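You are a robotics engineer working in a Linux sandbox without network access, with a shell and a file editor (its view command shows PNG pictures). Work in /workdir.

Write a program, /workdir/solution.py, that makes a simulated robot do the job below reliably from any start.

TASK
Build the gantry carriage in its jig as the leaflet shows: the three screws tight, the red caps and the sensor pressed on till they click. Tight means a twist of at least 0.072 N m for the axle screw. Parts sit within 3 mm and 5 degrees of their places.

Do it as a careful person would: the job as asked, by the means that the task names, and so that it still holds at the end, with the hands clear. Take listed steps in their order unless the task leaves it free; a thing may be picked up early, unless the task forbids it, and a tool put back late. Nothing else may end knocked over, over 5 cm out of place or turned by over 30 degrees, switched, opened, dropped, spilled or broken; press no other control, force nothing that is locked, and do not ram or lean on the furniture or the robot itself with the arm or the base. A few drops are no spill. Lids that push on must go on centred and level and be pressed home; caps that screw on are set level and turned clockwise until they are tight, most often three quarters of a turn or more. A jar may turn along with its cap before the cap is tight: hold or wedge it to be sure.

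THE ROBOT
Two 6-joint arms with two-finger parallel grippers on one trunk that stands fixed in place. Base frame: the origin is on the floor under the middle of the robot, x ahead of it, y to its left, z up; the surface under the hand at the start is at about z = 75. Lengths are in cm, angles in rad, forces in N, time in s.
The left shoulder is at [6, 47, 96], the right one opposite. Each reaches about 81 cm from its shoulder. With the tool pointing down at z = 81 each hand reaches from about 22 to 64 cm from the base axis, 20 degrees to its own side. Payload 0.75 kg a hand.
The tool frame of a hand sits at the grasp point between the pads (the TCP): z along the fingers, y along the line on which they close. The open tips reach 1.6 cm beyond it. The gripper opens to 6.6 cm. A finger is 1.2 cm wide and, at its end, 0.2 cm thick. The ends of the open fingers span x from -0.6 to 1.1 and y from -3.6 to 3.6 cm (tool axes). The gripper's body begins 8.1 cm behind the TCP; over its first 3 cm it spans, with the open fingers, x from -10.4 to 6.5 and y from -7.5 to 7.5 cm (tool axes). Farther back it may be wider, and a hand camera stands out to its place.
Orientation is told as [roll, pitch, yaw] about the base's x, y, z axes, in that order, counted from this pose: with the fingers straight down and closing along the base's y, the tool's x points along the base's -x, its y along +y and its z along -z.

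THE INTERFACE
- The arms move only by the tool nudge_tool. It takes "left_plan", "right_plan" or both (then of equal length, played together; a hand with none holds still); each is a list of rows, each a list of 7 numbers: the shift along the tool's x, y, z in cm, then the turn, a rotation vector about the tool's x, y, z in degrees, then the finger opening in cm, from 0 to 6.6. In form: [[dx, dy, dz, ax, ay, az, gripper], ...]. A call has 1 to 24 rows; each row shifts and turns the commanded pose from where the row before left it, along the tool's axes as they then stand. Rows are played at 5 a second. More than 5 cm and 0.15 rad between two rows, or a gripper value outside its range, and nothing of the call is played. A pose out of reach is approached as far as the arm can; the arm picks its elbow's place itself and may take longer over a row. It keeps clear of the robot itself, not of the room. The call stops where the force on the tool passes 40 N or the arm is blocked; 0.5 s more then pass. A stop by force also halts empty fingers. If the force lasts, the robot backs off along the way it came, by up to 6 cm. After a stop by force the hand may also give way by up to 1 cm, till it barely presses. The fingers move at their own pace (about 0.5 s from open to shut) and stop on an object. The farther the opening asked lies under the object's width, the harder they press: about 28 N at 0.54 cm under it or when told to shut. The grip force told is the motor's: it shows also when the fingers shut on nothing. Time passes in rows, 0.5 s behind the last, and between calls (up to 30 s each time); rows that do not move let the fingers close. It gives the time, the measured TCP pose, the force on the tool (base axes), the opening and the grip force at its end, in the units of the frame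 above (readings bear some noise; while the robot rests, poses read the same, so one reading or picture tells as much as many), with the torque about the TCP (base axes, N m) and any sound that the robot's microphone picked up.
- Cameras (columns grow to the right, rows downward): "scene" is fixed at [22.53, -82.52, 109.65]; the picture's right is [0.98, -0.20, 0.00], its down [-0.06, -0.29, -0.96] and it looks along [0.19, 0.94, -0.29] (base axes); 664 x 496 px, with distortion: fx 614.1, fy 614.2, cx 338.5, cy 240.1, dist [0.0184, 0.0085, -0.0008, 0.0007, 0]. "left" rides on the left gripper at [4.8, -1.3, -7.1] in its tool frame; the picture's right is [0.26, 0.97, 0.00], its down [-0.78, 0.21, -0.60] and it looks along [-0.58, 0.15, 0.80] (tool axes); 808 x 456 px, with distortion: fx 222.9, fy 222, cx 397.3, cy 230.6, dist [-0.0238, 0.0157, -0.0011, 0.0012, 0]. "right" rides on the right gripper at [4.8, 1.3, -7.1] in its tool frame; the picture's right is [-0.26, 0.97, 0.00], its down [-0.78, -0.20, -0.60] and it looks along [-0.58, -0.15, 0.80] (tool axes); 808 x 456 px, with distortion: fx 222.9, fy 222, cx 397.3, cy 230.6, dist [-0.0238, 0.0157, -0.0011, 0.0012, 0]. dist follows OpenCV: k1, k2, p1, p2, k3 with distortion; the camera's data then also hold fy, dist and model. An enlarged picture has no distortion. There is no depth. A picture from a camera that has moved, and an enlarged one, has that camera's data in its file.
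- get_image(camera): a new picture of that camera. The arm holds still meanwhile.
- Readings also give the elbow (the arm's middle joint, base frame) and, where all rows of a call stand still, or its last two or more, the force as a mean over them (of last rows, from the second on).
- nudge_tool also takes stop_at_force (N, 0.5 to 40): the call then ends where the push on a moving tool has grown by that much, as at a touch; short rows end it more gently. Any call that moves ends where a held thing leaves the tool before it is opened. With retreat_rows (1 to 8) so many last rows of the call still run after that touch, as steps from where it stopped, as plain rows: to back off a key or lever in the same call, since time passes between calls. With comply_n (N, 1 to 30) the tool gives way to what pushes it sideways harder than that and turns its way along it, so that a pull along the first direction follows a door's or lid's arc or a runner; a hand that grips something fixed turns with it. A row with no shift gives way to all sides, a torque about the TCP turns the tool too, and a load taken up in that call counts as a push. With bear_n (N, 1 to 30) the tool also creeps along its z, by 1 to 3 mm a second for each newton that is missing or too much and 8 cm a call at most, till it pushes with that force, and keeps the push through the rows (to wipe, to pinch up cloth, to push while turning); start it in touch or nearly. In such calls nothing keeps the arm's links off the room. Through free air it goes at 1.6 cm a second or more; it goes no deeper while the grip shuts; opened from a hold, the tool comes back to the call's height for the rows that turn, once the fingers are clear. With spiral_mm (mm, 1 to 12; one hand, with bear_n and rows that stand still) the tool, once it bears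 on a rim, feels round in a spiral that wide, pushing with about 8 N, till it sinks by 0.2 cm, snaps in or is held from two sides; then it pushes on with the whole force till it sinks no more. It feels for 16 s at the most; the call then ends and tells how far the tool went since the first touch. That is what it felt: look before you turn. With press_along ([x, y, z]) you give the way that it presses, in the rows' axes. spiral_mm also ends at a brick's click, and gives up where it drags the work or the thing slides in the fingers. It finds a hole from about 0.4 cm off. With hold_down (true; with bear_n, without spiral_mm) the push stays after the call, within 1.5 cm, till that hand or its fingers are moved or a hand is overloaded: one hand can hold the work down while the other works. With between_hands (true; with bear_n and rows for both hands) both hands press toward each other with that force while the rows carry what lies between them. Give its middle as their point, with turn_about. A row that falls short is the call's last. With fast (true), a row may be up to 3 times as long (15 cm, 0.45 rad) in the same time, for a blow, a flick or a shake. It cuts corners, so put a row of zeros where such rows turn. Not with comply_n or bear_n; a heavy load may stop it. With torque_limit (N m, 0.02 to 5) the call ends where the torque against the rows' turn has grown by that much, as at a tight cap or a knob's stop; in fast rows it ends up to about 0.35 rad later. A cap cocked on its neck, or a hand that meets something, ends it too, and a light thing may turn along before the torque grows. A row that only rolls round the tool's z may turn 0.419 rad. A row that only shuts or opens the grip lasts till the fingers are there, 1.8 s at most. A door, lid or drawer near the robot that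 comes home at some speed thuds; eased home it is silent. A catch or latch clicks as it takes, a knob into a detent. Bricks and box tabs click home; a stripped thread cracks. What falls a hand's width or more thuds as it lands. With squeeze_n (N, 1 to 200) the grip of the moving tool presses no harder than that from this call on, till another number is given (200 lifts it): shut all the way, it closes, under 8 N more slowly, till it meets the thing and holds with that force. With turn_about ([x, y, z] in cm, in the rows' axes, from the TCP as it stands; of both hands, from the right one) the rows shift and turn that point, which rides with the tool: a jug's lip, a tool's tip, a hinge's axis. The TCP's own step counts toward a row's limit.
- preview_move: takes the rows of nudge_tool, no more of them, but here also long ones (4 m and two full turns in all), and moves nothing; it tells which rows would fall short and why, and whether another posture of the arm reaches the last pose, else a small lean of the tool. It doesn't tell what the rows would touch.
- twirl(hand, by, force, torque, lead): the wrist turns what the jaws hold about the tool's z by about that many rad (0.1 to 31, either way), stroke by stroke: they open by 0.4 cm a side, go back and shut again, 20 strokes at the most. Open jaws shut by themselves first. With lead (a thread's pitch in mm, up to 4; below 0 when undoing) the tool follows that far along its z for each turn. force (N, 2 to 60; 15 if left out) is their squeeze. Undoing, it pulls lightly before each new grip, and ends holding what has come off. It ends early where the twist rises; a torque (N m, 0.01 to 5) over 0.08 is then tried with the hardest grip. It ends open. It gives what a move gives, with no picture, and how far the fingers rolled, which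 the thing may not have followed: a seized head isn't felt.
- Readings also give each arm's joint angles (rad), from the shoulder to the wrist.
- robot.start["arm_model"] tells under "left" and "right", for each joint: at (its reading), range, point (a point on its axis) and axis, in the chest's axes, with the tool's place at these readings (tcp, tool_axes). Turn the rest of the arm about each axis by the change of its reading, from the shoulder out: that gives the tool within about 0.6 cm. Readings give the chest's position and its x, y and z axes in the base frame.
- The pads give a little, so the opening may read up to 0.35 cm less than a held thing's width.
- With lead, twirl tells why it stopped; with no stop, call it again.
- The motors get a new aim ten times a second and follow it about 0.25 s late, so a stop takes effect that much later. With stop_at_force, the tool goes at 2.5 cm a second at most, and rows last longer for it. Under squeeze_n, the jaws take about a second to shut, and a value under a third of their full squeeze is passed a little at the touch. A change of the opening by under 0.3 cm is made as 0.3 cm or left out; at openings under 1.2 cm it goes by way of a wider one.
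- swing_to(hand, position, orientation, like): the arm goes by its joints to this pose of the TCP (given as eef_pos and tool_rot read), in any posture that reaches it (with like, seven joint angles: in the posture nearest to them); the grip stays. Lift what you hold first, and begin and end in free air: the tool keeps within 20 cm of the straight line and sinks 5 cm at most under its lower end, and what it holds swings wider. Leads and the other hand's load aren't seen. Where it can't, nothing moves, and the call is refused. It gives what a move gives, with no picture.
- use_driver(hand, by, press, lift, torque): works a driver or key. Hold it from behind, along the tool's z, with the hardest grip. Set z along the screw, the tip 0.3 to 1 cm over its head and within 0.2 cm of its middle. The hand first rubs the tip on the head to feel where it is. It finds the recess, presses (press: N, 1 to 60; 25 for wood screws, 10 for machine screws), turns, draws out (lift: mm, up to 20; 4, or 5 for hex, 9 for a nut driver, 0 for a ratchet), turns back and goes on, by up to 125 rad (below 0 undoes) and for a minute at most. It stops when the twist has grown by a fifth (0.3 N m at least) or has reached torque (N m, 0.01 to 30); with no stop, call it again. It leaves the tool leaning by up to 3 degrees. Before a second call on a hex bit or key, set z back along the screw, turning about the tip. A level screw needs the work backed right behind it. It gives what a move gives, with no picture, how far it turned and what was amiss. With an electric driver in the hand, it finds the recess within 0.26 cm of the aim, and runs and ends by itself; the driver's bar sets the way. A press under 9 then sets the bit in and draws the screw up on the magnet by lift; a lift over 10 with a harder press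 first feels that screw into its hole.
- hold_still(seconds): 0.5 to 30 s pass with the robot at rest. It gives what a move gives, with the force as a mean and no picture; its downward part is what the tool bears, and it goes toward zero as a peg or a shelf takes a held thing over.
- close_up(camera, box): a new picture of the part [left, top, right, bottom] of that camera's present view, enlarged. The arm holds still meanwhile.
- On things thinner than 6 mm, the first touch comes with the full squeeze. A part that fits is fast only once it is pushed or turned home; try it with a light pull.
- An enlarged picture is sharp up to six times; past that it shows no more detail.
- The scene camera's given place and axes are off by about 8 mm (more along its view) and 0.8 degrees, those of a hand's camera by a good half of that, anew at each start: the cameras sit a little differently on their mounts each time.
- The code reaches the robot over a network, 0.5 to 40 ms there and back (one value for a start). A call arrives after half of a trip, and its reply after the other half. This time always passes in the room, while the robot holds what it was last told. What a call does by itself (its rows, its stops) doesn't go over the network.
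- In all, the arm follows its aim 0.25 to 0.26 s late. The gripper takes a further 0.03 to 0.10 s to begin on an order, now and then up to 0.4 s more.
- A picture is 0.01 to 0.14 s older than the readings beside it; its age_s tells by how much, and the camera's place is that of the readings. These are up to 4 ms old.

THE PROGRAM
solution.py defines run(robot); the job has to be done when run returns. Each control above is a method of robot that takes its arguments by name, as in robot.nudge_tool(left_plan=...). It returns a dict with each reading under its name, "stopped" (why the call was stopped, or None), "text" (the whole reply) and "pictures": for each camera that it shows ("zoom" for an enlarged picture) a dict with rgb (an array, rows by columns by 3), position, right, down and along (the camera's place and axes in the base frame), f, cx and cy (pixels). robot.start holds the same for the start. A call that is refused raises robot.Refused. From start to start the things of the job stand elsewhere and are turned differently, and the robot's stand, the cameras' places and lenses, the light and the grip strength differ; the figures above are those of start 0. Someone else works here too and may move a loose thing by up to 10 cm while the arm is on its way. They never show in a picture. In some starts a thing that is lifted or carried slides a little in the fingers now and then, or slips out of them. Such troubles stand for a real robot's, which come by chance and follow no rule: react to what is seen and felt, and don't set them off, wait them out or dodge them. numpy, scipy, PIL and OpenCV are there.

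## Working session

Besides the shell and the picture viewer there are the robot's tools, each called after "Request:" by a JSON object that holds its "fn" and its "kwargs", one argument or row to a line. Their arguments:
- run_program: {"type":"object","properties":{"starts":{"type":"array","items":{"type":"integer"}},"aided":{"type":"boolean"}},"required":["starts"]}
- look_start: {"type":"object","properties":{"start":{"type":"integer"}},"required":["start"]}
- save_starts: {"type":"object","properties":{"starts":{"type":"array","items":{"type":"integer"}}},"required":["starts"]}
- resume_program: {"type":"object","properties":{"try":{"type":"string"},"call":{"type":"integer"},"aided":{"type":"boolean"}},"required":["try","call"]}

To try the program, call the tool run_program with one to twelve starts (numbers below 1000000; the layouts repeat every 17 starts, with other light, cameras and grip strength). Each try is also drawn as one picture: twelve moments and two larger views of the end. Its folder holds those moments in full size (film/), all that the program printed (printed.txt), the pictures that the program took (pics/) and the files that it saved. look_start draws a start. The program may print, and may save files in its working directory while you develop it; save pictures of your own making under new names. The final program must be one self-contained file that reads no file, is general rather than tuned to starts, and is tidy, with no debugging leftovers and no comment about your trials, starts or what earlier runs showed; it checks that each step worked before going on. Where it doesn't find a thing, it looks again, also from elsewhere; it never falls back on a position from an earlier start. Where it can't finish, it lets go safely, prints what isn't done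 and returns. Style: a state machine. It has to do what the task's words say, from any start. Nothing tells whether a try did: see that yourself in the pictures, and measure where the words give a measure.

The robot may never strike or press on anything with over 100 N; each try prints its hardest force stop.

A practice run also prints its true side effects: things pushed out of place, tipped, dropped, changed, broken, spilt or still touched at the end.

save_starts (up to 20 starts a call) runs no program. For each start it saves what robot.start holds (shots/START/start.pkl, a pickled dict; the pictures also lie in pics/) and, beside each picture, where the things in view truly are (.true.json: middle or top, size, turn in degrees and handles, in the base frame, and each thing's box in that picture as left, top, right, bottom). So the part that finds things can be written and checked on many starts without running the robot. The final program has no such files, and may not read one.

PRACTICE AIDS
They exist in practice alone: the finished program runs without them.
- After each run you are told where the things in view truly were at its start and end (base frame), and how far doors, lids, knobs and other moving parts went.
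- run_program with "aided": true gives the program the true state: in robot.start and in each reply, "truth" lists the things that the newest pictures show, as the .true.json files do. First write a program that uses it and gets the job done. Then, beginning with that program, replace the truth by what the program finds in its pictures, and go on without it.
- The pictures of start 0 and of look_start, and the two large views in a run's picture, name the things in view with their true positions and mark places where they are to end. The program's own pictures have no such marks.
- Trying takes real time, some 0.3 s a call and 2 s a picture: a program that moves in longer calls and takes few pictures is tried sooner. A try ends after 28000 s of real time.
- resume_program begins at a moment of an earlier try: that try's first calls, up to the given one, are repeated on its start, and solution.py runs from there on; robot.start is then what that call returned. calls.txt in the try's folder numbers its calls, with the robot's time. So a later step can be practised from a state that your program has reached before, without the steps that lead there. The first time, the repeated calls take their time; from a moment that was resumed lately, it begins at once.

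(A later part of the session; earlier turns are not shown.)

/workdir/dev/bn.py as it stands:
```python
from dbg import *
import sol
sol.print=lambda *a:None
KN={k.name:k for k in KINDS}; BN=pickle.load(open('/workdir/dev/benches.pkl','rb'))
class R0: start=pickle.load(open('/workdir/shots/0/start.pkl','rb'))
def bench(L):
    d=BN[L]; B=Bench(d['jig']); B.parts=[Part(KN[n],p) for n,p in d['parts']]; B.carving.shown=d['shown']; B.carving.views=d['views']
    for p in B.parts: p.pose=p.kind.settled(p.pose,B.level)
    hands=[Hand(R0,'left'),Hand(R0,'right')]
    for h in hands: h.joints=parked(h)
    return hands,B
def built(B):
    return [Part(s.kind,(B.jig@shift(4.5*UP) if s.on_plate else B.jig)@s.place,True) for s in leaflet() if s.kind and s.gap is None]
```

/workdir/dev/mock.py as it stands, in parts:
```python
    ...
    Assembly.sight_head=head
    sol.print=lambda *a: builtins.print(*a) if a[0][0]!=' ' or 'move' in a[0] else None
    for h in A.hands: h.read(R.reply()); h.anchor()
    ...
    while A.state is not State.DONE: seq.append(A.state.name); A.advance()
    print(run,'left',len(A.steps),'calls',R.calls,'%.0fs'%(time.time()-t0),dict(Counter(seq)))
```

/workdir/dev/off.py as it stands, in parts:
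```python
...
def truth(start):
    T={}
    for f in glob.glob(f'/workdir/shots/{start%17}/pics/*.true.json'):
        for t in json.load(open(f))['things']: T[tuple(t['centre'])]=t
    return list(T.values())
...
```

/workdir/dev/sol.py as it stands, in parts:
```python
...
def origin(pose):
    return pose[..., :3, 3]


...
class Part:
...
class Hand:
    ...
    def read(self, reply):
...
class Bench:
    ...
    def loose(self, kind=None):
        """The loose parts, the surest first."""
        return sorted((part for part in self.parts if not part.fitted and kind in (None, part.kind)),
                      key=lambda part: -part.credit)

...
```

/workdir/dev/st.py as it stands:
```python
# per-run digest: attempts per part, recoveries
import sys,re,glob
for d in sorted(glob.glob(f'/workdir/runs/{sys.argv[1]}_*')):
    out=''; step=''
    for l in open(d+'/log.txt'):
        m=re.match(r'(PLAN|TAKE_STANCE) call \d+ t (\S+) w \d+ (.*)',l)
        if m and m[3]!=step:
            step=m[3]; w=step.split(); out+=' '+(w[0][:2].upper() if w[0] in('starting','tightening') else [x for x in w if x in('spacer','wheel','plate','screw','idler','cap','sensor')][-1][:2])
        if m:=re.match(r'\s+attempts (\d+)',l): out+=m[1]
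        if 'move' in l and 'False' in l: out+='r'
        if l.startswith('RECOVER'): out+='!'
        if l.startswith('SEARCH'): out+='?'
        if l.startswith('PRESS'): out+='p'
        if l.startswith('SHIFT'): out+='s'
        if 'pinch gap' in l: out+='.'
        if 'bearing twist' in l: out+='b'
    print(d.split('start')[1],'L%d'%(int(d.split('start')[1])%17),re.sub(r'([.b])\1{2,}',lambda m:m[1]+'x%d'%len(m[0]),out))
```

```bash
cd /workdir/dev; python3 - <<'E'
s=open('mock.py').read()
s=s.replace("    GAPS={}\n","""    GAPS={}
    sol.survey=lambda hands,bench,offset=0,near=None: near is not None and bench.parts.append(Part(A.part.kind,A.part.pose))
    from off import truth
    T=np.array([t['centre'] for t in truth(int(run)) if 'screw' in t['name']]).reshape(-1,3)
    for p in B.loose(SCREW): p.credit=0.9 if len(T) and norm(T-p.middle,axis=1).min()<1.2 else 0.5 if norm((p.middle-origin(B.fittings[BAR_SHAPE]))[:2])>9 else 0.3
""")
s=s.replace("sol.print=lambda *a: builtins.print(*a) if a[0][0]!=' ' or 'move' in a[0] else None","sol.print=lambda *a: builtins.print(*a) if a[0][0]!=' ' or a[0]=='    move' and (a[4] or float(a[5])>14) or 'no move' in a[0] else None")
s=s.replace(",dict(Counter(seq)))",",{k:v for k,v in Counter(seq).items() if k in('RECOVER','SEARCH','SET_DOWN','DRAG')},flush=True)")
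open('mock.py','w').write(s)
E
(python3 mock.py 3 16 6 10 4 2 9 8 0 > m1.txt 2>&1 &) ; python3 mock.py 1 5 7 11 12 13 14 15 > m2.txt 2>&1; sleep 60; cat m1.txt m2.txt | sed 's/  */ /g' | cut -c1-150
```

```text
 move right round spacer RELAY rough 5.4 [56.07 -5.45 75. ] [ 26. -18. 75.] tilts [42, 42]
 move right guide wheel DRAG rough 21.5 [61.22 -7.27 75. ] [56.98 -3.03 75. ] tilts [45, 45]
 move right idler cap RELAY rough 3.1 [ 51.16 -10.07 75. ] [ 26. -25.71 75. ] tilts [12, 12]
3 left 0 calls 858 36s {'SET_DOWN': 3, 'DRAG': 1}
 move right axle screw DRAG rough 37.2 [62.42 -3.54 75.22] [58.89 -0.01 75.22] tilts [51, 51]
 move left axle screw RELAY rough 10.0 [58.89 -0.01 75.22] [42.4 26.39 75.22] tilts [46, 46]
 move right home sensor RELAY 16.7 [ 41.32 -16.14 75.78] [ 37.46 -11.92 75.78] tilts [10, 10]
16 left 0 calls 908 36s {'DRAG': 1, 'SET_DOWN': 4}
 move left axle screw RELAY rough 11.8 [62.65 -0.17 75.25] [25.25 23.35 75.25] tilts [46, 46]
6 left 0 calls 819 26s {'SET_DOWN': 3}
 move right axle screw RELAY rough 4.2 [ 30.99 -10.41 76.1 ] [25.65 -1.94 76.1 ] tilts [15, 15]
 move right belt idler RELAY rough 3.8 [ 57.89 -32.79 75.06] [ 30.8 -36. 75.06] tilts [10, 10]
10 left 0 calls 987 37s {'SET_DOWN': 6}
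 move right axle screw RELAY rough 3.1 [44.57 -4.34 75.33] [ 30.43 -34.12 75.33] tilts [18, 18]
 move left idler cap RELAY rough 3.8 [57.71 1.21 75.1 ] [30.8 7.71 75.1 ] tilts [39, 39]
 move right axle screw RELAY 17.6 [54.14 -6.89 76.14] [ 38.39 -10.96 75.33] tilts [17, 27]
4 left 0 calls 950 35s {'SET_DOWN': 5}
 move left home sensor RELAY rough 6.7 [56.78 2.7 75.79] [38.83 25.02 75.79] tilts [36, 36]
 move right axle screw RELAY 14.8 [52.84 -1.12 75.23] [25.32 -7.32 75.23] tilts [16, 8]
 move left home sensor RELAY 16.3 [38.83 25.03 75.79] [45.2 19.49 75.79] tilts [10, 10]
2 left 0 calls 903 36s {'SET_DOWN': 5}
 move left axle screw RELAY rough 5.8 [47.28 -3.11 76.07] [49.34 33.12 76.07] tilts [26, 26]
 move right axle screw RELAY rough 3.8 [ 40.08 -25.84 75.26] [ 25.22 -25.62 75.26] tilts [12, 12]
9 left 0 calls 946 33s {'SET_DOWN': 5}
 move right round spacer RELAY rough 4.4 [ 64.86 -16.03 75.03] [ 26. -18. 75.03] tilts [30, 30]
8 left 0 calls 864 28s {'SET_DOWN': 4}
1 left 0 calls 832 28s {'SET_DOWN': 3}
 move left home sensor RELAY 21.2 [58.84 2.37 75.75] [25.06 17.46 75.75] tilts [40, 40]
5 left 0 calls 750 24s {'SET_DOWN': 2}
7 left 0 calls 805 27s {'SET_DOWN': 2}
 move left home sensor RELAY 18.2 [54.14 9.87 75.79] [30.8 21.65 75.79] tilts [25, 25]
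11 left 0 calls 781 27s {'SET_DOWN': 2}
 move right home sensor RELAY 16.9 [ 33.82 -41.81 75.81] [ 25.06 -14.89 75.81] tilts [0, 0]
12 left 0 calls 931 34s {'SET_DOWN': 5}
 move left axle screw RELAY 14.7 [56.66 3.94 75.27] [25.32 0.39 75.27] tilts [19, 13]
13 left 0 calls 851 26s {'SET_DOWN': 3}
parts [4, 2, 3, 1, 3, 2, 2, 0]
parts [4, 2, 3, 1, 3, 2, 2, 0]
 no move for []
parts [0, 0, 0, 0, 0, 0, 2, 0]
 no move for []
parts [0, 0, 0, 0, 0, 0, 2, 0]
 no move for []
parts [0, 0, 0, 0, 0, 0, 0, 0]
 no move for []
parts [0, 0, 0, 0, 0, 0, 0, 0]
 no move for []
14 left 3 calls 737 28s {'SEARCH': 7, 'SET_DOWN': 2}
 move right home sensor RELAY 17.5 [ 45.27 -18.47 75.93] [ 32.66 -19.64 75.93] tilts [20, 20]
15 left 0 calls 823 25s {'SET_DOWN': 3}
```

```bash
cd /workdir; cp -r dev/src dev/src_bak_053; dev/rs 0 0 False "LIMIT[0]=7500"
```

```text
(no output)
```

Request:
{"fn": "run_program", "kwargs": {
  "starts": [137,138,139,140,142,143,144,145,146,149,150,152]
}}

```text
start 137: the program ran to its end; ended at 1621 s after 1396 calls; force stops 0; side effects: none; picture: runs/053_start137/film.png
truly, at the start (base frame, cm): round spacer middle [56.6, -11.3, 75.5], turned -157.0 degrees; round spacer middle [48.6, 5.7, 75.5], turned -23.0 degrees; hexagon spacer middle [26.3, 7.6, 75.5], turned -156.0 degrees; round spacer middle [44.8, 8.5, 75.5], turned -116.0 degrees; round spacer middle [57.2, 21.8, 75.5], turned 110.0 degrees; hexagon spacer middle [23.3, 32.0, 75.5], turned 80.0 degrees; guide wheel middle [43.5, 17.9, 75.5], turned 2.0 degrees; guide wheel middle [47.1, 34.0, 75.5], turned 137.0 degrees; guide wheel middle [46.7, 26.5, 75.5], turned 69.0 degrees; tool plate middle [28.1, 19.3, 76.6], turned 100.0 degrees; belt idler middle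 [50.4, -6.6, 75.7], turned 178.0 degrees; belt idler middle [36.7, -23.1, 75.7], turned 5.0 degrees; axle screw middle [24.9, -8.2, 75.3], turned 51.0 degrees; axle screw middle [35.3, -27.6, 75.3], turned -51.0 degrees; axle screw middle [22.2, -25.2, 75.3], turned -165.0 degrees; idler cap middle [32.5, -31.6, 75.5], turned -165.0 degrees
truly, at the end (base frame, cm): guide wheel middle [35.9, -4.3, 77.9], turned -163.0 degrees; guide wheel middle [43.1, -0.1, 77.9], turned -118.0 degrees; guide wheel middle [43.1, -8.5, 77.9], turned 156.0 degrees; tool plate middle [39.5, -4.3, 81.0], turned -90.0 degrees; belt idler middle [37.5, -8.1, 81.1], turned -90.0 degrees; belt idler middle [37.5, -0.5, 81.1], turned -96.0 degrees; axle screw middle [43.1, -8.4, 79.8], turned -93.0 degrees; axle screw middle [43.1, 0.0, 79.8], turned -91.0 degrees; axle screw middle [35.9, -4.2, 79.8], turned 27.0 degrees; idler cap middle [37.5, -0.5, 82.4], turned -14.0 degrees; idler cap middle [37.5, -8.1, 82.4], turned 6.0 degrees; home sensor middle [43.3, -4.3, 81.3], turned -90.0 degrees; cross screwdriver middle [51.5, -33.3, 85.1], turned -90.0 degrees; electric cross screwdriver middle [51.4, -24.9, 90.9], turned -90.0 degrees; way bar (green end pushed in: it drives in; red: o middle [50.9, -24.9, 85.8], slid to 0.5 (shut -0.5, open 0.5)
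truly, parts that move: way bar (green end pushed in: it drives in; red: o slides from -5 (shut) to 5 (open) mm: 5 at the start, 5 to 5 on the way, 5 at the end
left 0 DONE calls 1396 cpu 81 wall 2977 recov 1 | way [[38.0, -8.0, 89.0], [29.0, -45.0, 103.0], [29.0, -45.0, 103.0]] 3.5

start 138: the program ran to its end; ended at 1602 s after 1377 calls; force stops 0; side effects: none; picture: runs/053_start138/film.png
truly, at the start (base frame, cm): round spacer middle [55.0, -9.8, 75.5], turned -167.0 degrees; round spacer middle [36.2, 17.9, 75.5], turned -166.0 degrees; hexagon spacer middle [56.3, 35.3, 75.5], turned -36.0 degrees; round spacer middle [23.7, 3.4, 75.5], turned 50.0 degrees; round spacer middle [31.9, 33.5, 75.5], turned -17.0 degrees; hexagon spacer middle [37.5, 13.9, 75.5], turned -122.0 degrees; guide wheel middle [39.7, 34.4, 75.5], turned -7.0 degrees; guide wheel middle [49.7, 6.4, 75.5], turned -130.0 degrees; guide wheel middle [46.5, 40.2, 75.5], turned -69.0 degrees; tool plate middle [25.5, 20.8, 76.6], turned -90.0 degrees; belt idler middle [22.4, -1.6, 75.7], turned -159.0 degrees; belt idler middle [29.6, 2.6, 75.7], turned -78.0 degrees; axle screw middle [51.9, -1.2, 75.3], turned 75.0 degrees; axle screw middle [31.7, -13.7, 75.3], turned 178.0 degrees; axle screw middle [26.0, -4.2, 75.3], turned 149.0 degrees; idler cap middle [59.1, -3.3, 75.5], turned -58.0 degrees
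truly, at the end (base frame, cm): round spacer middle [43.1, 5.1, 76.9], turned 76.0 degrees; round spacer middle [43.1, 5.1, 79.0], turned -146.0 degrees; hexagon spacer middle [35.9, 0.8, 76.9], turned 149.0 degrees; guide wheel middle [43.1, -3.3, 77.9], turned 101.0 degrees; guide wheel middle [35.9, 0.8, 77.9], turned 93.0 degrees; guide wheel middle [43.1, 5.1, 77.9], turned 4.0 degrees; tool plate middle [39.5, 0.8, 81.0], turned -90.0 degrees; belt idler middle [37.5, 4.5, 81.1], turned -94.0 degrees; belt idler middle [37.5, -3.0, 81.1], turned -7.0 degrees; axle screw middle [35.9, 0.8, 79.8], turned -149.0 degrees; axle screw middle [43.1, -3.4, 79.8], turned -138.0 degrees; axle screw middle [43.1, 5.0, 79.8], turned -128.0 degrees; idler cap middle [37.5, -3.0, 82.4], turned -1.0 degrees; idler cap middle [37.5, 4.6, 82.4], turned -33.0 degrees; home sensor middle [43.3, 0.8, 81.3], turned 90.0 degrees; cross screwdriver middle [51.5, -28.3, 85.1], turned -90.0 degrees
left 0 DONE calls 1377 cpu 84 wall 3282 recov 2 | way [[37.0, -3.0, 89.0], [29.0, -45.0, 103.0], [29.0, -45.0, 103.0]] 3.5

start 139: the program ran to its end; ended at 2229 s after 1803 calls; force stops 0; side effects: none; picture: runs/053_start139/film.png
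truly, at the start (base frame, cm): round spacer middle [41.9, -12.4, 75.5], turned -148.0 degrees; round spacer middle [50.8, 17.1, 75.5], turned 27.0 degrees; hexagon spacer middle [63.4, 15.4, 75.5], turned -120.0 degrees; round spacer middle [55.9, -5.3, 75.5], turned -27.0 degrees; round spacer middle [36.8, 34.9, 75.5], turned -85.0 degrees; hexagon spacer middle [61.6, 26.4, 75.5], turned 136.0 degrees; guide wheel middle [61.3, -7.4, 75.5], turned -99.0 degrees; guide wheel middle [60.2, 34.3, 75.5], turned 3.0 degrees; guide wheel middle [60.3, 10.2, 75.5], turned 166.0 degrees; tool plate middle [40.2, 25.1, 76.6], turned -176.0 degrees; belt idler middle [35.2, -27.6, 75.7], turned 113.0 degrees; belt idler middle [60.7, 2.8, 75.7], turned -113.0 degrees; axle screw middle [31.1, 8.4, 75.3], turned -103.0 degrees; axle screw middle [37.1, -13.0, 75.3], turned -38.0 degrees; axle screw middle [42.2, -17.0, 75.3], turned 132.0 degrees; idler cap middle [51.0, -10.2, 75.5], turned 49.0 degrees
truly, at the end (base frame, cm): round spacer middle [48.1, 1.6, 76.9], turned -59.0 degrees; hexagon spacer middle [40.9, 5.8, 76.9], turned 150.0 degrees; guide wheel middle [40.9, 5.8, 77.9], turned 15.0 degrees; guide wheel middle [48.1, 1.6, 77.9], turned 86.0 degrees; tool plate middle [44.5, 5.8, 81.0], turned -90.0 degrees; belt idler middle [42.5, 2.0, 81.1], turned -31.0 degrees; belt idler middle [42.5, 9.6, 81.1], turned -145.0 degrees; axle screw middle [48.1, 10.0, 79.8], turned 18.0 degrees; axle screw middle [48.1, 1.6, 79.8], turned -131.0 degrees; axle screw middle [40.9, 5.8, 79.8], turned -173.0 degrees; idler cap middle [42.5, 2.0, 82.4], turned -168.0 degrees; idler cap middle [42.4, 9.6, 82.4], turned 14.0 degrees; home sensor middle [48.3, 5.8,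 81.3], turned 91.0 degrees; cross screwdriver middle [56.5, -23.3, 85.1], turned -90.0 degrees; electric cross screwdriver middle [56.7, -15.2, 90.9], turned -93.0 degrees; way bar (green end pushed in: it drives in; red: o middle [56.1, -15.1, 85.9], slid to 0.5 (shut -0.5, open 0.5)
truly, parts that move: way bar (green end pushed in: it drives in; red: o slides from -5 (shut) to 5 (open) mm: 5 at the start, 5 to 5 on the way, 5 at the end
left 0 DONE calls 1803 cpu 169 wall 3457 recov 2 | way [[29.0, -45.0, 106.0], [29.0, -45.0, 103.0], [29.0, -45.0, 103.0]] 3.5

start 140: the program ran to its end; ended at 1788 s after 1544 calls; force stops 0; side effects: none; picture: runs/053_start140/film.png
truly, at the start (base frame, cm): round spacer middle [56.0, 21.5, 75.5], turned 178.0 degrees; round spacer middle [58.3, 42.3, 75.5], turned -107.0 degrees; hexagon spacer middle [44.5, 22.1, 75.5], turned -97.0 degrees; round spacer middle [44.5, -6.2, 75.5], turned 132.0 degrees; round spacer middle [57.3, -3.7, 75.5], turned 3.0 degrees; hexagon spacer middle [60.5, 15.5, 75.5], turned 151.0 degrees; guide wheel middle [48.6, 36.4, 75.5], turned 68.0 degrees; guide wheel middle [58.5, 8.8, 75.5], turned -23.0 degrees; guide wheel middle [35.8, 42.3, 75.5], turned 124.0 degrees; tool plate middle [32.4, 27.2, 76.6], turned -111.0 degrees; belt idler middle [31.7, 13.0, 75.7], turned -14.0 degrees; belt idler middle [28.4, -4.6, 75.7], turned -25.0 degrees; axle screw middle [53.8, -6.3, 75.3], turned -5.0 degrees; axle screw middle [43.3, -24.9, 75.3], turned 144.0 degrees; axle screw middle [45.2, -5.0, 75.4], turned -166.0 degrees; idler cap middle [57.6, 1.0, 75.5], turned 9.0 degrees
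truly, at the end (base frame, cm): round spacer middle [48.1, 1.6, 76.9], turned -146.0 degrees; round spacer middle [48.1, 10.0, 76.9], turned -101.0 degrees; hexagon spacer middle [40.9, 5.8, 76.9], turned 29.0 degrees; round spacer middle [48.1, 10.0, 79.0], turned 71.0 degrees; guide wheel middle [48.1, 1.6, 77.9], turned -167.0 degrees; guide wheel middle [40.9, 5.8, 77.9], turned -104.0 degrees; guide wheel middle [48.1, 10.0, 77.9], turned -24.0 degrees; tool plate middle [44.5, 5.8, 81.0], turned -90.0 degrees; belt idler middle [42.5, 9.6, 81.1], turned 123.0 degrees; belt idler middle [42.5, 2.0, 81.1], turned -173.0 degrees; axle screw middle [40.9, 5.8, 79.8], turned 1.0 degrees; axle screw middle [48.1, 10.0, 79.8], turned -106.0 degrees; axle screw middle [48.1, 1.6, 79.8], turned 111.0 degrees; idler cap middle [42.5, 2.0, 82.4], turned -105.0 degrees; idler cap middle [42.5, 9.6, 82.4], turned 1.0 degrees; home sensor middle [48.3, 5.8, 81.3], turned 90.0 degrees
left 0 DONE calls 1544 cpu 118 wall 3112 recov 3 | way [[29.0, -45.0, 106.0], [29.0, -45.0, 103.0], [29.0, -45.0, 103.0]] 3.5

start 142: the program ran to its end; ended at 2442 s after 2174 calls; force stops 0; side effects: none; picture: runs/053_start142/film.png
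truly, at the start (base frame, cm): round spacer middle [30.0, -1.2, 75.5], turned 79.0 degrees; round spacer middle [30.8, -7.9, 75.5], turned -163.0 degrees; hexagon spacer middle [60.8, 8.9, 75.5], turned -99.0 degrees; round spacer middle [37.6, -21.5, 75.5], turned -153.0 degrees; round spacer middle [53.1, 5.7, 75.5], turned 127.0 degrees; hexagon spacer middle [49.7, 35.9, 75.5], turned 32.0 degrees; guide wheel middle [41.7, 32.3, 75.5], turned 21.0 degrees; guide wheel middle [62.5, 15.7, 75.5], turned -15.0 degrees; guide wheel middle [54.6, 28.6, 75.5], turned 142.0 degrees; tool plate middle [36.4, 17.3, 76.6], turned 60.0 degrees; belt idler middle [40.3, -36.2, 75.7], turned -120.0 degrees; belt idler middle [38.9, -30.4, 75.7], turned -173.0 degrees; axle screw middle [54.6, -12.1, 75.3], turned 52.0 degrees; axle screw middle [59.2, -13.1, 75.3], turned 23.0 degrees; axle screw middle [61.6, -0.4, 75.3], turned -38.0 degrees; idler cap middle [56.7, -7.3, 75.5], turned 163.0 degrees
truly, at the end (base frame, cm): round spacer middle [48.1, -8.5, 76.9], turned -28.0 degrees; hexagon spacer middle [40.9, -4.2, 76.9], turned 149.0 degrees; guide wheel middle [48.2, 0.0, 77.9], turned 146.0 degrees; guide wheel middle [40.9, -4.3, 77.9], turned -97.0 degrees; guide wheel middle [48.1, -8.5, 77.9], turned -135.0 degrees; tool plate middle [44.6, -4.3, 81.0], turned -90.0 degrees; belt idler middle [40.3, -36.2, 75.7], turned -120.0 degrees; belt idler middle [38.9, -30.4, 75.7], turned -173.0 degrees; axle screw middle [40.9, -4.3, 79.8], turned 163.0 degrees; axle screw middle [48.1, -8.5, 79.8], turned -94.0 degrees; axle screw middle [48.1, -0.1, 79.8], turned -85.0 degrees; idler cap middle [56.7, -7.3, 75.5], turned 163.0 degrees; idler cap middle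 [27.2, -11.1, 75.5], turned -127.0 degrees; home sensor middle [31.5, -16.5, 75.8], turned 109.0 degrees; cross screwdriver middle [56.5, -33.3, 85.1], turned -90.0 degrees; electric cross screwdriver middle [56.4, -25.0, 90.9], turned -90.0 degrees
left 6 DONE calls 2174 cpu 96 wall 4765 recov 10 | way [[29.0, -45.0, 106.0], [29.0, -45.0, 103.0], [29.0, -45.0, 103.0]] 3.5

start 143: the program ran to its end; ended at 1789 s after 1489 calls; force stops 0; side effects: none; picture: runs/053_start143/film.png
truly, at the start (base frame, cm): round spacer middle [27.1, 2.2, 75.5], turned 119.0 degrees; round spacer middle [56.4, 29.0, 75.5], turned -1.0 degrees; hexagon spacer middle [52.9, 12.9, 75.5], turned -88.0 degrees; round spacer middle [56.9, 33.7, 75.5], turned -107.0 degrees; round spacer middle [48.8, 34.8, 75.5], turned -19.0 degrees; hexagon spacer middle [48.2, -4.6, 75.5], turned 109.0 degrees; guide wheel middle [52.4, 23.4, 75.5], turned 45.0 degrees; guide wheel middle [55.8, -8.0, 75.5], turned -102.0 degrees; guide wheel middle [39.8, 35.2, 75.5], turned 111.0 degrees; tool plate middle [35.1, 22.2, 76.6], turned -98.0 degrees; belt idler middle [28.1, 10.6, 75.7], turned 122.0 degrees; belt idler middle [50.1, -10.5, 75.7], turned 78.0 degrees; axle screw middle [57.2, 7.6, 75.3], turned -50.0 degrees; axle screw middle [28.8, -11.0, 75.3], turned -27.0 degrees; axle screw middle [40.6, -32.4, 75.3], turned 95.0 degrees; idler cap middle [23.5, 3.5, 75.5], turned 110.0 degrees
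truly, at the end (base frame, cm): round spacer middle [43.1, -3.4, 76.9], turned 61.0 degrees; round spacer middle [43.1, -3.4, 79.0], turned -160.0 degrees; hexagon spacer middle [35.8, 0.8, 76.9], turned 29.0 degrees; guide wheel middle [43.1, -3.4, 77.9], turned -101.0 degrees; guide wheel middle [35.8, 0.8, 77.9], turned -117.0 degrees; tool plate middle [39.5, 0.8, 81.0], turned -90.0 degrees; belt idler middle [37.5, 4.6, 81.1], turned -83.0 degrees; belt idler middle [37.5, -3.0, 81.1], turned -134.0 degrees; axle screw middle [43.1, 5.0, 79.8], turned 12.0 degrees; axle screw middle [35.9, 0.8, 79.8], turned -154.0 degrees; axle screw middle [43.1, -3.4, 79.8], turned -100.0 degrees; idler cap middle [37.5, 4.6, 82.4], turned -51.0 degrees; idler cap middle [37.5, -3.0, 82.4], turned 154.0 degrees; home sensor middle [43.3, 0.8, 81.3], turned 90.0 degrees; cross screwdriver middle [51.5, -28.3, 85.1], turned -90.0 degrees; electric cross screwdriver middle [51.4, -19.9, 90.9], turned -90.0 degrees
left 0 DONE calls 1489 cpu 84 wall 3700 recov 1 | way [[35.0, -3.0, 89.0], [29.0, -45.0, 103.0], [29.0, -45.0, 103.0]] 3.5

start 144: the program ran to its end; ended at 1376 s after 1155 calls; force stops 0; side effects: none; picture: runs/053_start144/film.png
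truly, at the start (base frame, cm): round spacer middle [29.4, -11.7, 75.5], turned 11.0 degrees; round spacer middle [43.1, 35.2, 75.5], turned -116.0 degrees; hexagon spacer middle [35.4, 6.4, 75.5], turned 164.0 degrees; round spacer middle [60.3, -3.8, 75.5], turned -175.0 degrees; hexagon spacer middle [59.3, -10.9, 75.5], turned -143.0 degrees; guide wheel middle [44.8, 9.9, 75.5], turned -140.0 degrees; guide wheel middle [52.5, 18.8, 75.5], turned -91.0 degrees; guide wheel middle [54.9, 5.8, 75.5], turned 24.0 degrees; tool plate middle [38.1, 24.1, 76.6], turned 167.0 degrees; belt idler middle [38.8, -31.6, 75.7], turned -49.0 degrees; belt idler middle [43.0, -20.0, 75.7], turned -130.0 degrees; axle screw middle [30.3, 8.3, 75.3], turned 179.0 degrees; axle screw middle [30.0, 2.6, 75.3], turned 171.0 degrees; axle screw middle [37.4, -16.7, 75.3], turned -161.0 degrees; idler cap middle [57.3, -14.8, 75.5], turned 92.0 degrees; idler cap middle [26.6, -25.1, 75.5], turned -71.0 degrees
truly, at the end (base frame, cm): round spacer middle [48.1, -8.5, 76.9], turned 144.0 degrees; hexagon spacer middle [40.9, -4.2, 76.9], turned 90.0 degrees; round spacer middle [48.1, -8.5, 79.0], turned 120.0 degrees; guide wheel middle [48.1, -8.5, 77.9], turned 169.0 degrees; guide wheel middle [40.9, -4.3, 77.9], turned 6.0 degrees; tool plate middle [44.5, -4.3, 81.0], turned -90.0 degrees; belt idler middle [42.5, -0.4, 81.1], turned -178.0 degrees; belt idler middle [42.5, -8.1, 81.1], turned 140.0 degrees; axle screw middle [48.1, -0.1, 79.8], turned 158.0 degrees; axle screw middle [48.1, -8.5, 79.8], turned -92.0 degrees; axle screw middle [40.9, -4.3, 79.8], turned 168.0 degrees; idler cap middle [42.5, -8.1, 82.4], turned 111.0 degrees; idler cap middle [42.5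, -0.5, 82.4], turned 121.0 degrees; home sensor middle [48.3, -4.3, 81.3], turned 90.0 degrees; cross screwdriver middle [56.5, -33.3, 85.1], turned -90.0 degrees; electric cross screwdriver middle [56.4, -25.0, 90.9], turned -90.0 degrees
left 0 DONE calls 1155 cpu 72 wall 2730 recov 0 | way [[42.0, -9.0, 89.0], [29.0, -45.0, 103.0], [29.0, -45.0, 103.0]] 3.5

start 145: the program ran to its end; ended at 1682 s after 1396 calls; force stops 0; side effects: none; picture: runs/053_start145/film.png
truly, at the start (base frame, cm): round spacer middle [27.1, -9.5, 75.5], turned 35.0 degrees; round spacer middle [43.2, 15.3, 75.5], turned 42.0 degrees; hexagon spacer middle [55.1, -5.0, 75.5], turned 140.0 degrees; round spacer middle [55.9, -12.9, 75.5], turned 166.0 degrees; round spacer middle [54.8, 4.1, 75.5], turned -93.0 degrees; hexagon spacer middle [50.9, -16.2, 75.5], turned 3.0 degrees; guide wheel middle [45.7, 5.2, 75.5], turned 12.0 degrees; guide wheel middle [29.1, 2.0, 75.5], turned 137.0 degrees; guide wheel middle [50.2, 19.9, 75.5], turned -154.0 degrees; tool plate middle [30.9, 15.0, 76.6], turned 49.0 degrees; belt idler middle [33.9, -47.1, 75.7], turned -85.0 degrees; belt idler middle [32.4, -28.5, 75.7], turned -35.0 degrees; axle screw middle [50.5, -9.9, 75.3], turned -4.0 degrees; axle screw middle [39.7, -25.5, 75.3], turned -15.0 degrees; axle screw middle [48.1, -2.6, 75.3], turned -39.0 degrees; idler cap middle [28.8, -39.4, 75.5], turned 125.0 degrees
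truly, at the end (base frame, cm): guide wheel middle [43.1, -13.4, 77.9], turned -79.0 degrees; guide wheel middle [43.1, -5.0, 77.9], turned -34.0 degrees; guide wheel middle [35.9, -9.2, 77.9], turned -133.0 degrees; tool plate middle [39.5, -9.2, 81.0], turned -90.0 degrees; belt idler middle [33.9, -47.1, 75.7], turned -85.0 degrees; belt idler middle [32.4, -28.5, 75.7], turned -35.0 degrees; axle screw middle [43.1, -13.4, 80.2], turned -20.0 degrees; axle screw middle [35.9, -9.2, 79.8], turned 121.0 degrees; axle screw middle [43.1, -5.0, 80.2], turned -14.0 degrees; idler cap middle [28.8, -39.4, 75.5], turned 125.0 degrees; idler cap middle [21.9, -2.9, 75.5], turned -7.0 degrees; home sensor middle [25.3, -16.6, 75.8], turned 84.0 degrees; cross screwdriver middle [51.5, -38.3, 85.1], turned -90.0 degrees; electric cross screwdriver middle [51.4, -29.9, 90.9], turned -90.0 degrees; way bar (green end pushed in: it drives in; red: o middle [50.9, -29.9, 85.8], slid to 0.5 (shut -0.5, open 0.5); electric cross screwdriver shaft middle [51.5, -29.9, 80.5], turned to -0.0 degrees (shut 0.0, open 360.0)
truly, parts that move: way bar (green end pushed in: it drives in; red: o slides from -5 (shut) to 5 (open) mm: 5 at the start, 5 to 5 on the way, 5 at the end; electric cross screwdriver shaft turns from 0 (shut) to 360 (open) degrees: -0 at the start, -0 to -0 on the way, -0 at the end
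left 8 DONE calls 1396 cpu 119 wall 3072 recov 1 | way [[36.0, -9.0, 86.0], [29.0, -45.0, 103.0], [29.0, -45.0, 103.0]] 3.5

start 146: the program ran to its end; ended at 1429 s after 1243 calls; force stops 0; side effects: none; picture: runs/053_start146/film.png
truly, at the start (base frame, cm): round spacer middle [30.5, -19.4, 75.5], turned -173.0 degrees; round spacer middle [46.3, -20.9, 75.5], turned 128.0 degrees; hexagon spacer middle [53.6, -2.8, 75.5], turned -168.0 degrees; round spacer middle [23.5, -12.6, 75.5], turned -91.0 degrees; round spacer middle [28.0, -9.8, 75.5], turned -39.0 degrees; hexagon spacer middle [27.3, 25.7, 75.5], turned 47.0 degrees; guide wheel middle [41.2, 2.1, 75.5], turned -31.0 degrees; guide wheel middle [51.0, 4.7, 75.5], turned 80.0 degrees; guide wheel middle [41.5, 17.6, 75.5], turned -72.0 degrees; tool plate middle [29.6, 9.9, 76.6], turned -99.0 degrees; belt idler middle [25.1, -19.6, 75.7], turned 82.0 degrees; axle screw middle [32.1, -9.8, 75.7], turned -164.0 degrees; axle screw middle [56.2, -10.6, 75.3], turned 131.0 degrees; axle screw middle [41.3, -41.4, 75.3], turned -37.0 degrees; idler cap middle [37.3, -30.8, 75.5], turned -15.0 degrees; idler cap middle [52.7, -17.9, 75.5], turned 117.0 degrees
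truly, at the end (base frame, cm): round spacer middle [43.1, -13.3, 76.9], turned -139.0 degrees; round spacer middle [43.1, -13.4, 79.0], turned 67.0 degrees; hexagon spacer middle [35.9, -9.1, 76.9], turned -150.0 degrees; guide wheel middle [43.1, -5.0, 77.9], turned -2.0 degrees; guide wheel middle [43.1, -13.3, 77.9], turned -49.0 degrees; guide wheel middle [35.9, -9.1, 77.9], turned 139.0 degrees; tool plate middle [39.5, -9.2, 81.0], turned -90.0 degrees; belt idler middle [25.1, -19.6, 75.7], turned 82.0 degrees; belt idler middle [26.1, -2.4, 75.7], turned -119.0 degrees; axle screw middle [32.1, -9.8, 75.7], turned -164.0 degrees; axle screw middle [43.1, -5.0, 80.1], turned 60.0 degrees; axle screw middle [43.1, -13.4, 80.1], turned -3.0 degrees; idler cap middle [37.3, -30.8, 75.5], turned -15.0 degrees; idler cap middle [52.7, -17.9, 75.5], turned 117.0 degrees; home sensor middle [31.6, -23.6, 75.8], turned -13.0 degrees; cross screwdriver middle [51.5, -38.3, 85.1], turned -90.0 degrees
left 10 DONE calls 1243 cpu 130 wall 1652 recov 0 | way [[31.0, -9.0, 83.0], [29.0, -45.0, 103.0], [29.0, -45.0, 103.0]] 3.5

start 149: the program ran to its end; ended at 1517 s after 1246 calls; force stops 0; side effects: none; picture: runs/053_start149/film.png
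truly, at the start (base frame, cm): round spacer middle [56.9, 13.2, 75.5], turned -167.0 degrees; round spacer middle [56.9, -2.5, 75.5], turned 107.0 degrees; hexagon spacer middle [66.0, 27.9, 75.5], turned 15.0 degrees; round spacer middle [37.2, 29.4, 75.5], turned 96.0 degrees; round spacer middle [31.4, 0.8, 75.5], turned 110.0 degrees; hexagon spacer middle [46.2, 24.0, 75.5], turned -152.0 degrees; guide wheel middle [45.2, 15.2, 75.5], turned -58.0 degrees; guide wheel middle [39.2, 35.4, 75.5], turned 108.0 degrees; guide wheel middle [58.6, 18.6, 75.5], turned -82.0 degrees; tool plate middle [31.7, 14.9, 76.6], turned -92.0 degrees; belt idler middle [54.9, -10.5, 75.7], turned 103.0 degrees; belt idler middle [45.4, -37.0, 75.7], turned 162.0 degrees; axle screw middle [52.1, -15.0, 75.3], turned 30.0 degrees; axle screw middle [55.8, 4.5, 75.3], turned -52.0 degrees; axle screw middle [29.3, -15.8, 75.3], turned 170.0 degrees; idler cap middle [40.6, -37.1, 75.5], turned -43.0 degrees
truly, at the end (base frame, cm): round spacer middle [48.1, -8.5, 76.9], turned 64.0 degrees; hexagon spacer middle [40.8, -4.3, 76.9], turned 30.0 degrees; guide wheel middle [48.0, -8.5, 77.9], turned 30.0 degrees; guide wheel middle [48.1, -0.1, 77.9], turned -84.0 degrees; guide wheel middle [40.8, -4.3, 77.9], turned -129.0 degrees; tool plate middle [44.4, -4.3, 81.0], turned -90.0 degrees; belt idler middle [42.4, -8.0, 81.1], turned -162.0 degrees; belt idler middle [42.4, -0.5, 81.1], turned -5.0 degrees; axle screw middle [48.0, -0.1, 79.8], turned -24.0 degrees; axle screw middle [48.0, -8.5, 79.8], turned -118.0 degrees; axle screw middle [40.8, -4.3, 79.8], turned -167.0 degrees; idler cap middle [42.4, -0.5, 82.4], turned 166.0 degrees; idler cap middle [42.4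, -8.1, 82.4], turned -2.0 degrees; home sensor middle [48.2, -4.3, 81.3], turned 90.0 degrees; cross screwdriver middle [56.5, -33.3, 85.1], turned -90.0 degrees; electric cross screwdriver middle [56.4, -25.0, 90.9], turned -90.0 degrees
left 0 DONE calls 1246 cpu 98 wall 2883 recov 2 | way [[42.0, -8.0, 90.0], [29.0, -45.0, 103.0], [29.0, -45.0, 103.0]] 3.5

start 150: the program ran to its end; ended at 2230 s after 1896 calls; force stops 0; side effects: none; picture: runs/053_start150/film.png
truly, at the start (base frame, cm): round spacer middle [31.7, -13.9, 75.5], turned 30.0 degrees; round spacer middle [48.6, -1.1, 75.5], turned -112.0 degrees; hexagon spacer middle [46.3, 18.2, 75.5], turned 47.0 degrees; round spacer middle [50.3, 19.2, 75.5], turned 103.0 degrees; round spacer middle [54.3, 10.5, 75.5], turned 167.0 degrees; hexagon spacer middle [22.7, 1.2, 75.5], turned 2.0 degrees; guide wheel middle [28.5, 5.9, 75.5], turned -80.0 degrees; guide wheel middle [39.8, 26.0, 75.5], turned -176.0 degrees; guide wheel middle [29.5, 34.2, 75.5], turned 67.0 degrees; tool plate middle [28.8, 21.3, 76.6], turned -101.0 degrees; belt idler middle [52.7, 5.5, 75.7], turned 11.0 degrees; belt idler middle [37.1, -19.5, 75.7], turned -152.0 degrees; axle screw middle [56.9, -1.6, 75.3], turned 74.0 degrees; axle screw middle [49.1, -9.0, 75.3], turned 126.0 degrees; axle screw middle [31.3, -25.8, 75.3], turned 101.0 degrees; idler cap middle [21.3, -32.1, 75.5], turned 138.0 degrees
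truly, at the end (base frame, cm): hexagon spacer middle [35.9, 0.8, 76.9], turned -90.0 degrees; round spacer middle [43.1, 5.0, 76.9], turned 149.0 degrees; guide wheel middle [43.1, 5.0, 77.9], turned 32.0 degrees; guide wheel middle [35.9, 0.8, 77.9], turned -153.0 degrees; guide wheel middle [43.1, -3.4, 77.9], turned -168.0 degrees; tool plate middle [39.5, 0.8, 81.0], turned -90.0 degrees; belt idler middle [52.7, 5.5, 75.7], turned 11.0 degrees; belt idler middle [37.1, -19.5, 75.7], turned -152.0 degrees; axle screw middle [43.1, -3.4, 79.8], turned -103.0 degrees; axle screw middle [43.1, 5.0, 80.2], turned 131.0 degrees; axle screw middle [35.9, 0.8, 79.8], turned 2.0 degrees; idler cap middle [21.3, -32.1, 75.5], turned 138.0 degrees; idler cap middle [23.4, -22.4, 75.5], turned -108.0 degrees; home sensor middle [30.5, -21.5, 75.8], turned 140.0 degrees; cross screwdriver middle [51.5, -28.3, 85.1], turned -90.0 degrees; electric cross screwdriver middle [51.4, -20.0, 90.9], turned -90.0 degrees
left 7 DONE calls 1896 cpu 88 wall 4929 recov 5 | way [[38.0, -8.0, 88.0], [29.0, -45.0, 103.0], [29.0, -45.0, 103.0]] 3.5

start 152: the program ran to its end; ended at 1995 s after 1643 calls; force stops 1, the hardest at 57 N; side effects: none; picture: runs/053_start152/film.png
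truly, at the start (base frame, cm): round spacer middle [47.5, 34.3, 75.5], turned -3.0 degrees; round spacer middle [41.5, 32.1, 75.5], turned -117.0 degrees; hexagon spacer middle [57.6, 23.7, 75.5], turned -85.0 degrees; round spacer middle [55.5, 32.9, 75.5], turned 65.0 degrees; round spacer middle [30.5, 36.2, 75.5], turned 46.0 degrees; hexagon spacer middle [53.2, 20.9, 75.5], turned -128.0 degrees; guide wheel middle [28.9, 13.8, 75.5], turned -173.0 degrees; guide wheel middle [57.5, 4.5, 75.5], turned -122.0 degrees; guide wheel middle [46.7, 18.4, 75.5], turned -160.0 degrees; tool plate middle [30.7, 24.7, 76.6], turned -91.0 degrees; belt idler middle [29.0, -31.0, 75.7], turned -83.0 degrees; belt idler middle [26.4, 3.2, 75.7], turned -70.0 degrees; axle screw middle [29.9, -10.5, 75.3], turned -41.0 degrees; axle screw middle [31.8, -18.2, 75.3], turned 83.0 degrees; axle screw middle [62.8, -3.7, 75.3], turned 88.0 degrees; idler cap middle [41.3, -26.8, 75.5], turned -132.0 degrees
truly, at the end (base frame, cm): round spacer middle [48.1, 10.0, 76.9], turned -164.0 degrees; guide wheel middle [40.8, 5.8, 77.9], turned -100.0 degrees; guide wheel middle [48.1, 10.0, 77.9], turned -90.0 degrees; tool plate middle [44.4, 5.9, 81.0], turned -90.0 degrees; belt idler middle [26.4, 3.2, 75.7], turned -70.0 degrees; axle screw middle [48.1, 1.6, 80.1], turned 7.0 degrees; axle screw middle [48.1, 10.0, 80.2], turned 34.0 degrees; axle screw middle [63.1, -4.9, 75.3], turned 92.0 degrees; idler cap middle [41.3, -26.8, 75.5], turned -132.0 degrees; home sensor middle [42.0, -15.9, 75.8], turned 101.0 degrees; way bar (green end pushed in: it drives in; red: o middle [55.9, -15.1, 85.8], slid to 0.5 (shut -0.5, open 0.5); electric cross screwdriver middle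 [56.3, -15.2, 90.9], turned -89.0 degrees; carriage leaflet middle [76.9, 6.6, 88.3], turned -93.0 degrees; cross screwdriver middle [56.5, -23.3, 85.1], turned -90.0 degrees; axle plate middle [44.5, 5.8, 77.7], turned -90.0 degrees
truly, parts that move: way bar (green end pushed in: it drives in; red: o slides from -5 (shut) to 5 (open) mm: 5 at the start, 5 to 5 on the way, 5 at the end
left 10 DONE calls 1643 cpu 211 wall 2484 recov 4 | way [[29.0, 45.0, 106.0], [29.0, 45.0, 103.0], [29.0, 45.0, 103.0]] 3.5
```

```bash
cd /workdir; sed -i "s/if 'move' in l and 'False' in l: out+='r'/if 'move' in l and 'RELAY' in l: out+='R' if 'rough' in l else 'r'\n        if l.startswith('DRAG'): out+='D'/" dev/st.py; python3 dev/st.py 053; grep -h -B1 "^RECOVER" runs/053_*/log.txt | grep -v "^RECOVER\|^--" | cut -c1-140 | sed 's/^[^:]*: //' | sort | uniq -c | sort -rn
```

```text
137 L1  sp1 sp1 sp1 wh1 wh1 wh?1 sp1p sp5 sp1 pl sc1 ST.x12!. scr1 ST. scr1 ST. TI.x7bb TI.x7bb TI.x8bb id1 id1 ser1 ca2p ca1
138 L2 R sp1 sp!1 sp1 wh1 wh1 wh1 sp1 sp1 sp1 pl sc1 ST.. scr1 ST. scr1 ST. TI.x9bb TI.x8bb TI.x12!.x6bb id1 id1 serr1 ca1 ca1
139 L3 R!!?DDR sp1 sp1 sp1 wh1 wh1 wh???DD1 sp1 sp3 sp1 pl sc1 ST. sc1 ST.. scr1 ST.. TI.x6bb TI.x8bx5 TI.x8bx4 id1 id1 serr1 ca1 ca1p
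140 L4 R?RR sp1 sp1 sp1 wh1 wh1 wh1 sp1 sp1 sp1 pl sc!rr1 ST. scr?1 ST.. sc1 ST. TI.x7bb TI.x8bx6!.bb TI.x7bb id1 id2 serr1 ca3 caR!R1
142 L6 R!R?R sp1 sp1 sp1 wh1 wh1 wh1 sp1 sp?5 sp1 pl scr!1 ST.x3 sc1 ST. scr1 ST. TI.x7bb TI.x7bb TI.x3b.x7bx6!.x4b.!.x5b!.x4bx3.x3!.x6bx6!.x14!.x4bx6!..!
143 L7  sp1 sp1 sp1 wh1 wh1 wh2 sp1 sp2 sp1 pl sc1 ST. scrr1 ST. scrR1 ST. TI.x22bx6!.x3bb TI.x7bb TI.x10bx3 id1 id1 ser1 ca1 ca1
144 L8 R sp1 sp1 sp2 wh2 wh1 wh1 sp1 sp1 sp1 pls sc1 ST.. sc1 ST. scr1 ST. TI.x7bb TI.x8bb TI.x7bb id2 id1 ser1 ca2 ca1
145 L9 RRRR?R?RRRR sp1 sp1 sp1 wh1 wh1 wh1 sp1 sp1 sp1 pl sc1 ST. scr1 ST. sc?R!1 ST. TI.x7b..b.b.b.b.b.b.x3b.b.x3bb.x3b..b
146 L10 RR?RR?RR sp1 sp1 sp2 wh2 wh1 wh2 sp1 sp1 sp1 pl sc2 ST.. scr2 ST.. scRRRrrRR?R?R?R?RR?
149 L13  sp1 sp1 sp1 wh2 wh1 wh1 sp1 sp1 sp1 pl sc!rr1 ST.!. scr1 ST. sc?1 ST. TI.x8bb TI.x7bb TI.x6bx3 id1 id1 ser1 ca1 ca1
150 L14 ?R sp2 sp1 sp1 wh1 wh1 wh!1 sp1 sp1 sp3 pl sc!r1 ST. sc1 ST. scR1 ST. TI.x7bx6!.bb TI.x7bb..bb.b.x3bx6!.bx5.bx3.x3b.bx5.x3bx5.b.x3bx6!.x5b
152 L16 DR!R?R!RR?R!DDDR sp1 sp1 sp1 wh1 wh1 wh?1 sp1 sp1 sp1 pl scr2 ST. scrr1 ST.. scDDDD?rRRR?D?!?R?
      9 the axle screw was not gripped
      8 the screw does not get tight
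      5 the left arm was stopped: stopped in row 1 (left hand): the held thing left the tool; the commanded pose is 
      2 the screw does not go in
      2 the right hand cannot get there
      1 the round spacer does not sit between the fingers
      1 the right arm was stopped: stopped in row 4 (right hand): the force on the tool passed its limit at 57 N (the 
      1 the right arm was stopped: stopped in row 1 (right hand): the held thing left the tool; the commanded pose is 
      1 the idler cap was not gripped
      1 the guide wheel does not sit between the fingers
```

```bash
cd /workdir; ls; ls dev | head -100; wc -l dev/src/*.py
```

```text
dev
pics
runs
shots
solution.py
start0
v
__pycache__
an1.py
an2.py
an3.py
an4.py
an5.py
an6.py
bench.py
benches.pkl
bn.py
build.py
calib0.py
dbg.py
ed.py
edge.py
fix.py
geo.py
geo2.py
geo3.py
geo4.py
geo5.py
geo6.py
img
kin.py
lg
m.py
m1.txt
m2.txt
mock.py
mont.py
off.py
p.py
p1.py
p10.py
p11.py
p12.py
p13.py
p2.py
p3.py
p4.py
p5.py
p6.py
p7.py
p8.py
p9.py
plotq.py
reb.py
rect.py
rs
sol.py
src
src_bak_0500
src_bak_051
src_bak_053
st.py
st2.py
t1.py
t10.py
t11.py
t12.py
t13.py
t14.py
t15.py
t16.py
t17.py
t18.py
t19.py
t2.py
t20.py
t21.py
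t22.py
t23.py
t24.py
t25.py
t3.py
t30.py
t31.py
t32.py
t33.py
t34.py
t35.py
t36.py
t37.py
t38.py
t39.py
t4.py
t40.py
t41.py
t42.py
t43.py
t44.py
t45.py
t5.py
t6.py
t7.py
t8.py
t9.py
topdown.py
u1.py
u2.py
   177 dev/src/10_geometry.py
   159 dev/src/20_shapes.py
    96 dev/src/25_kinds.py
   248 dev/src/30_pictures.py
   217 dev/src/40_hand.py
    59 dev/src/50_calibration.py
   168 dev/src/60_bench.py
    97 dev/src/65_room.py
   186 dev/src/70_plan.py
    97 dev/src/75_wrench.py
    83 dev/src/80_survey.py
    35 dev/src/85_steps.py
   543 dev/src/90_assembly.py
  2165 total
```

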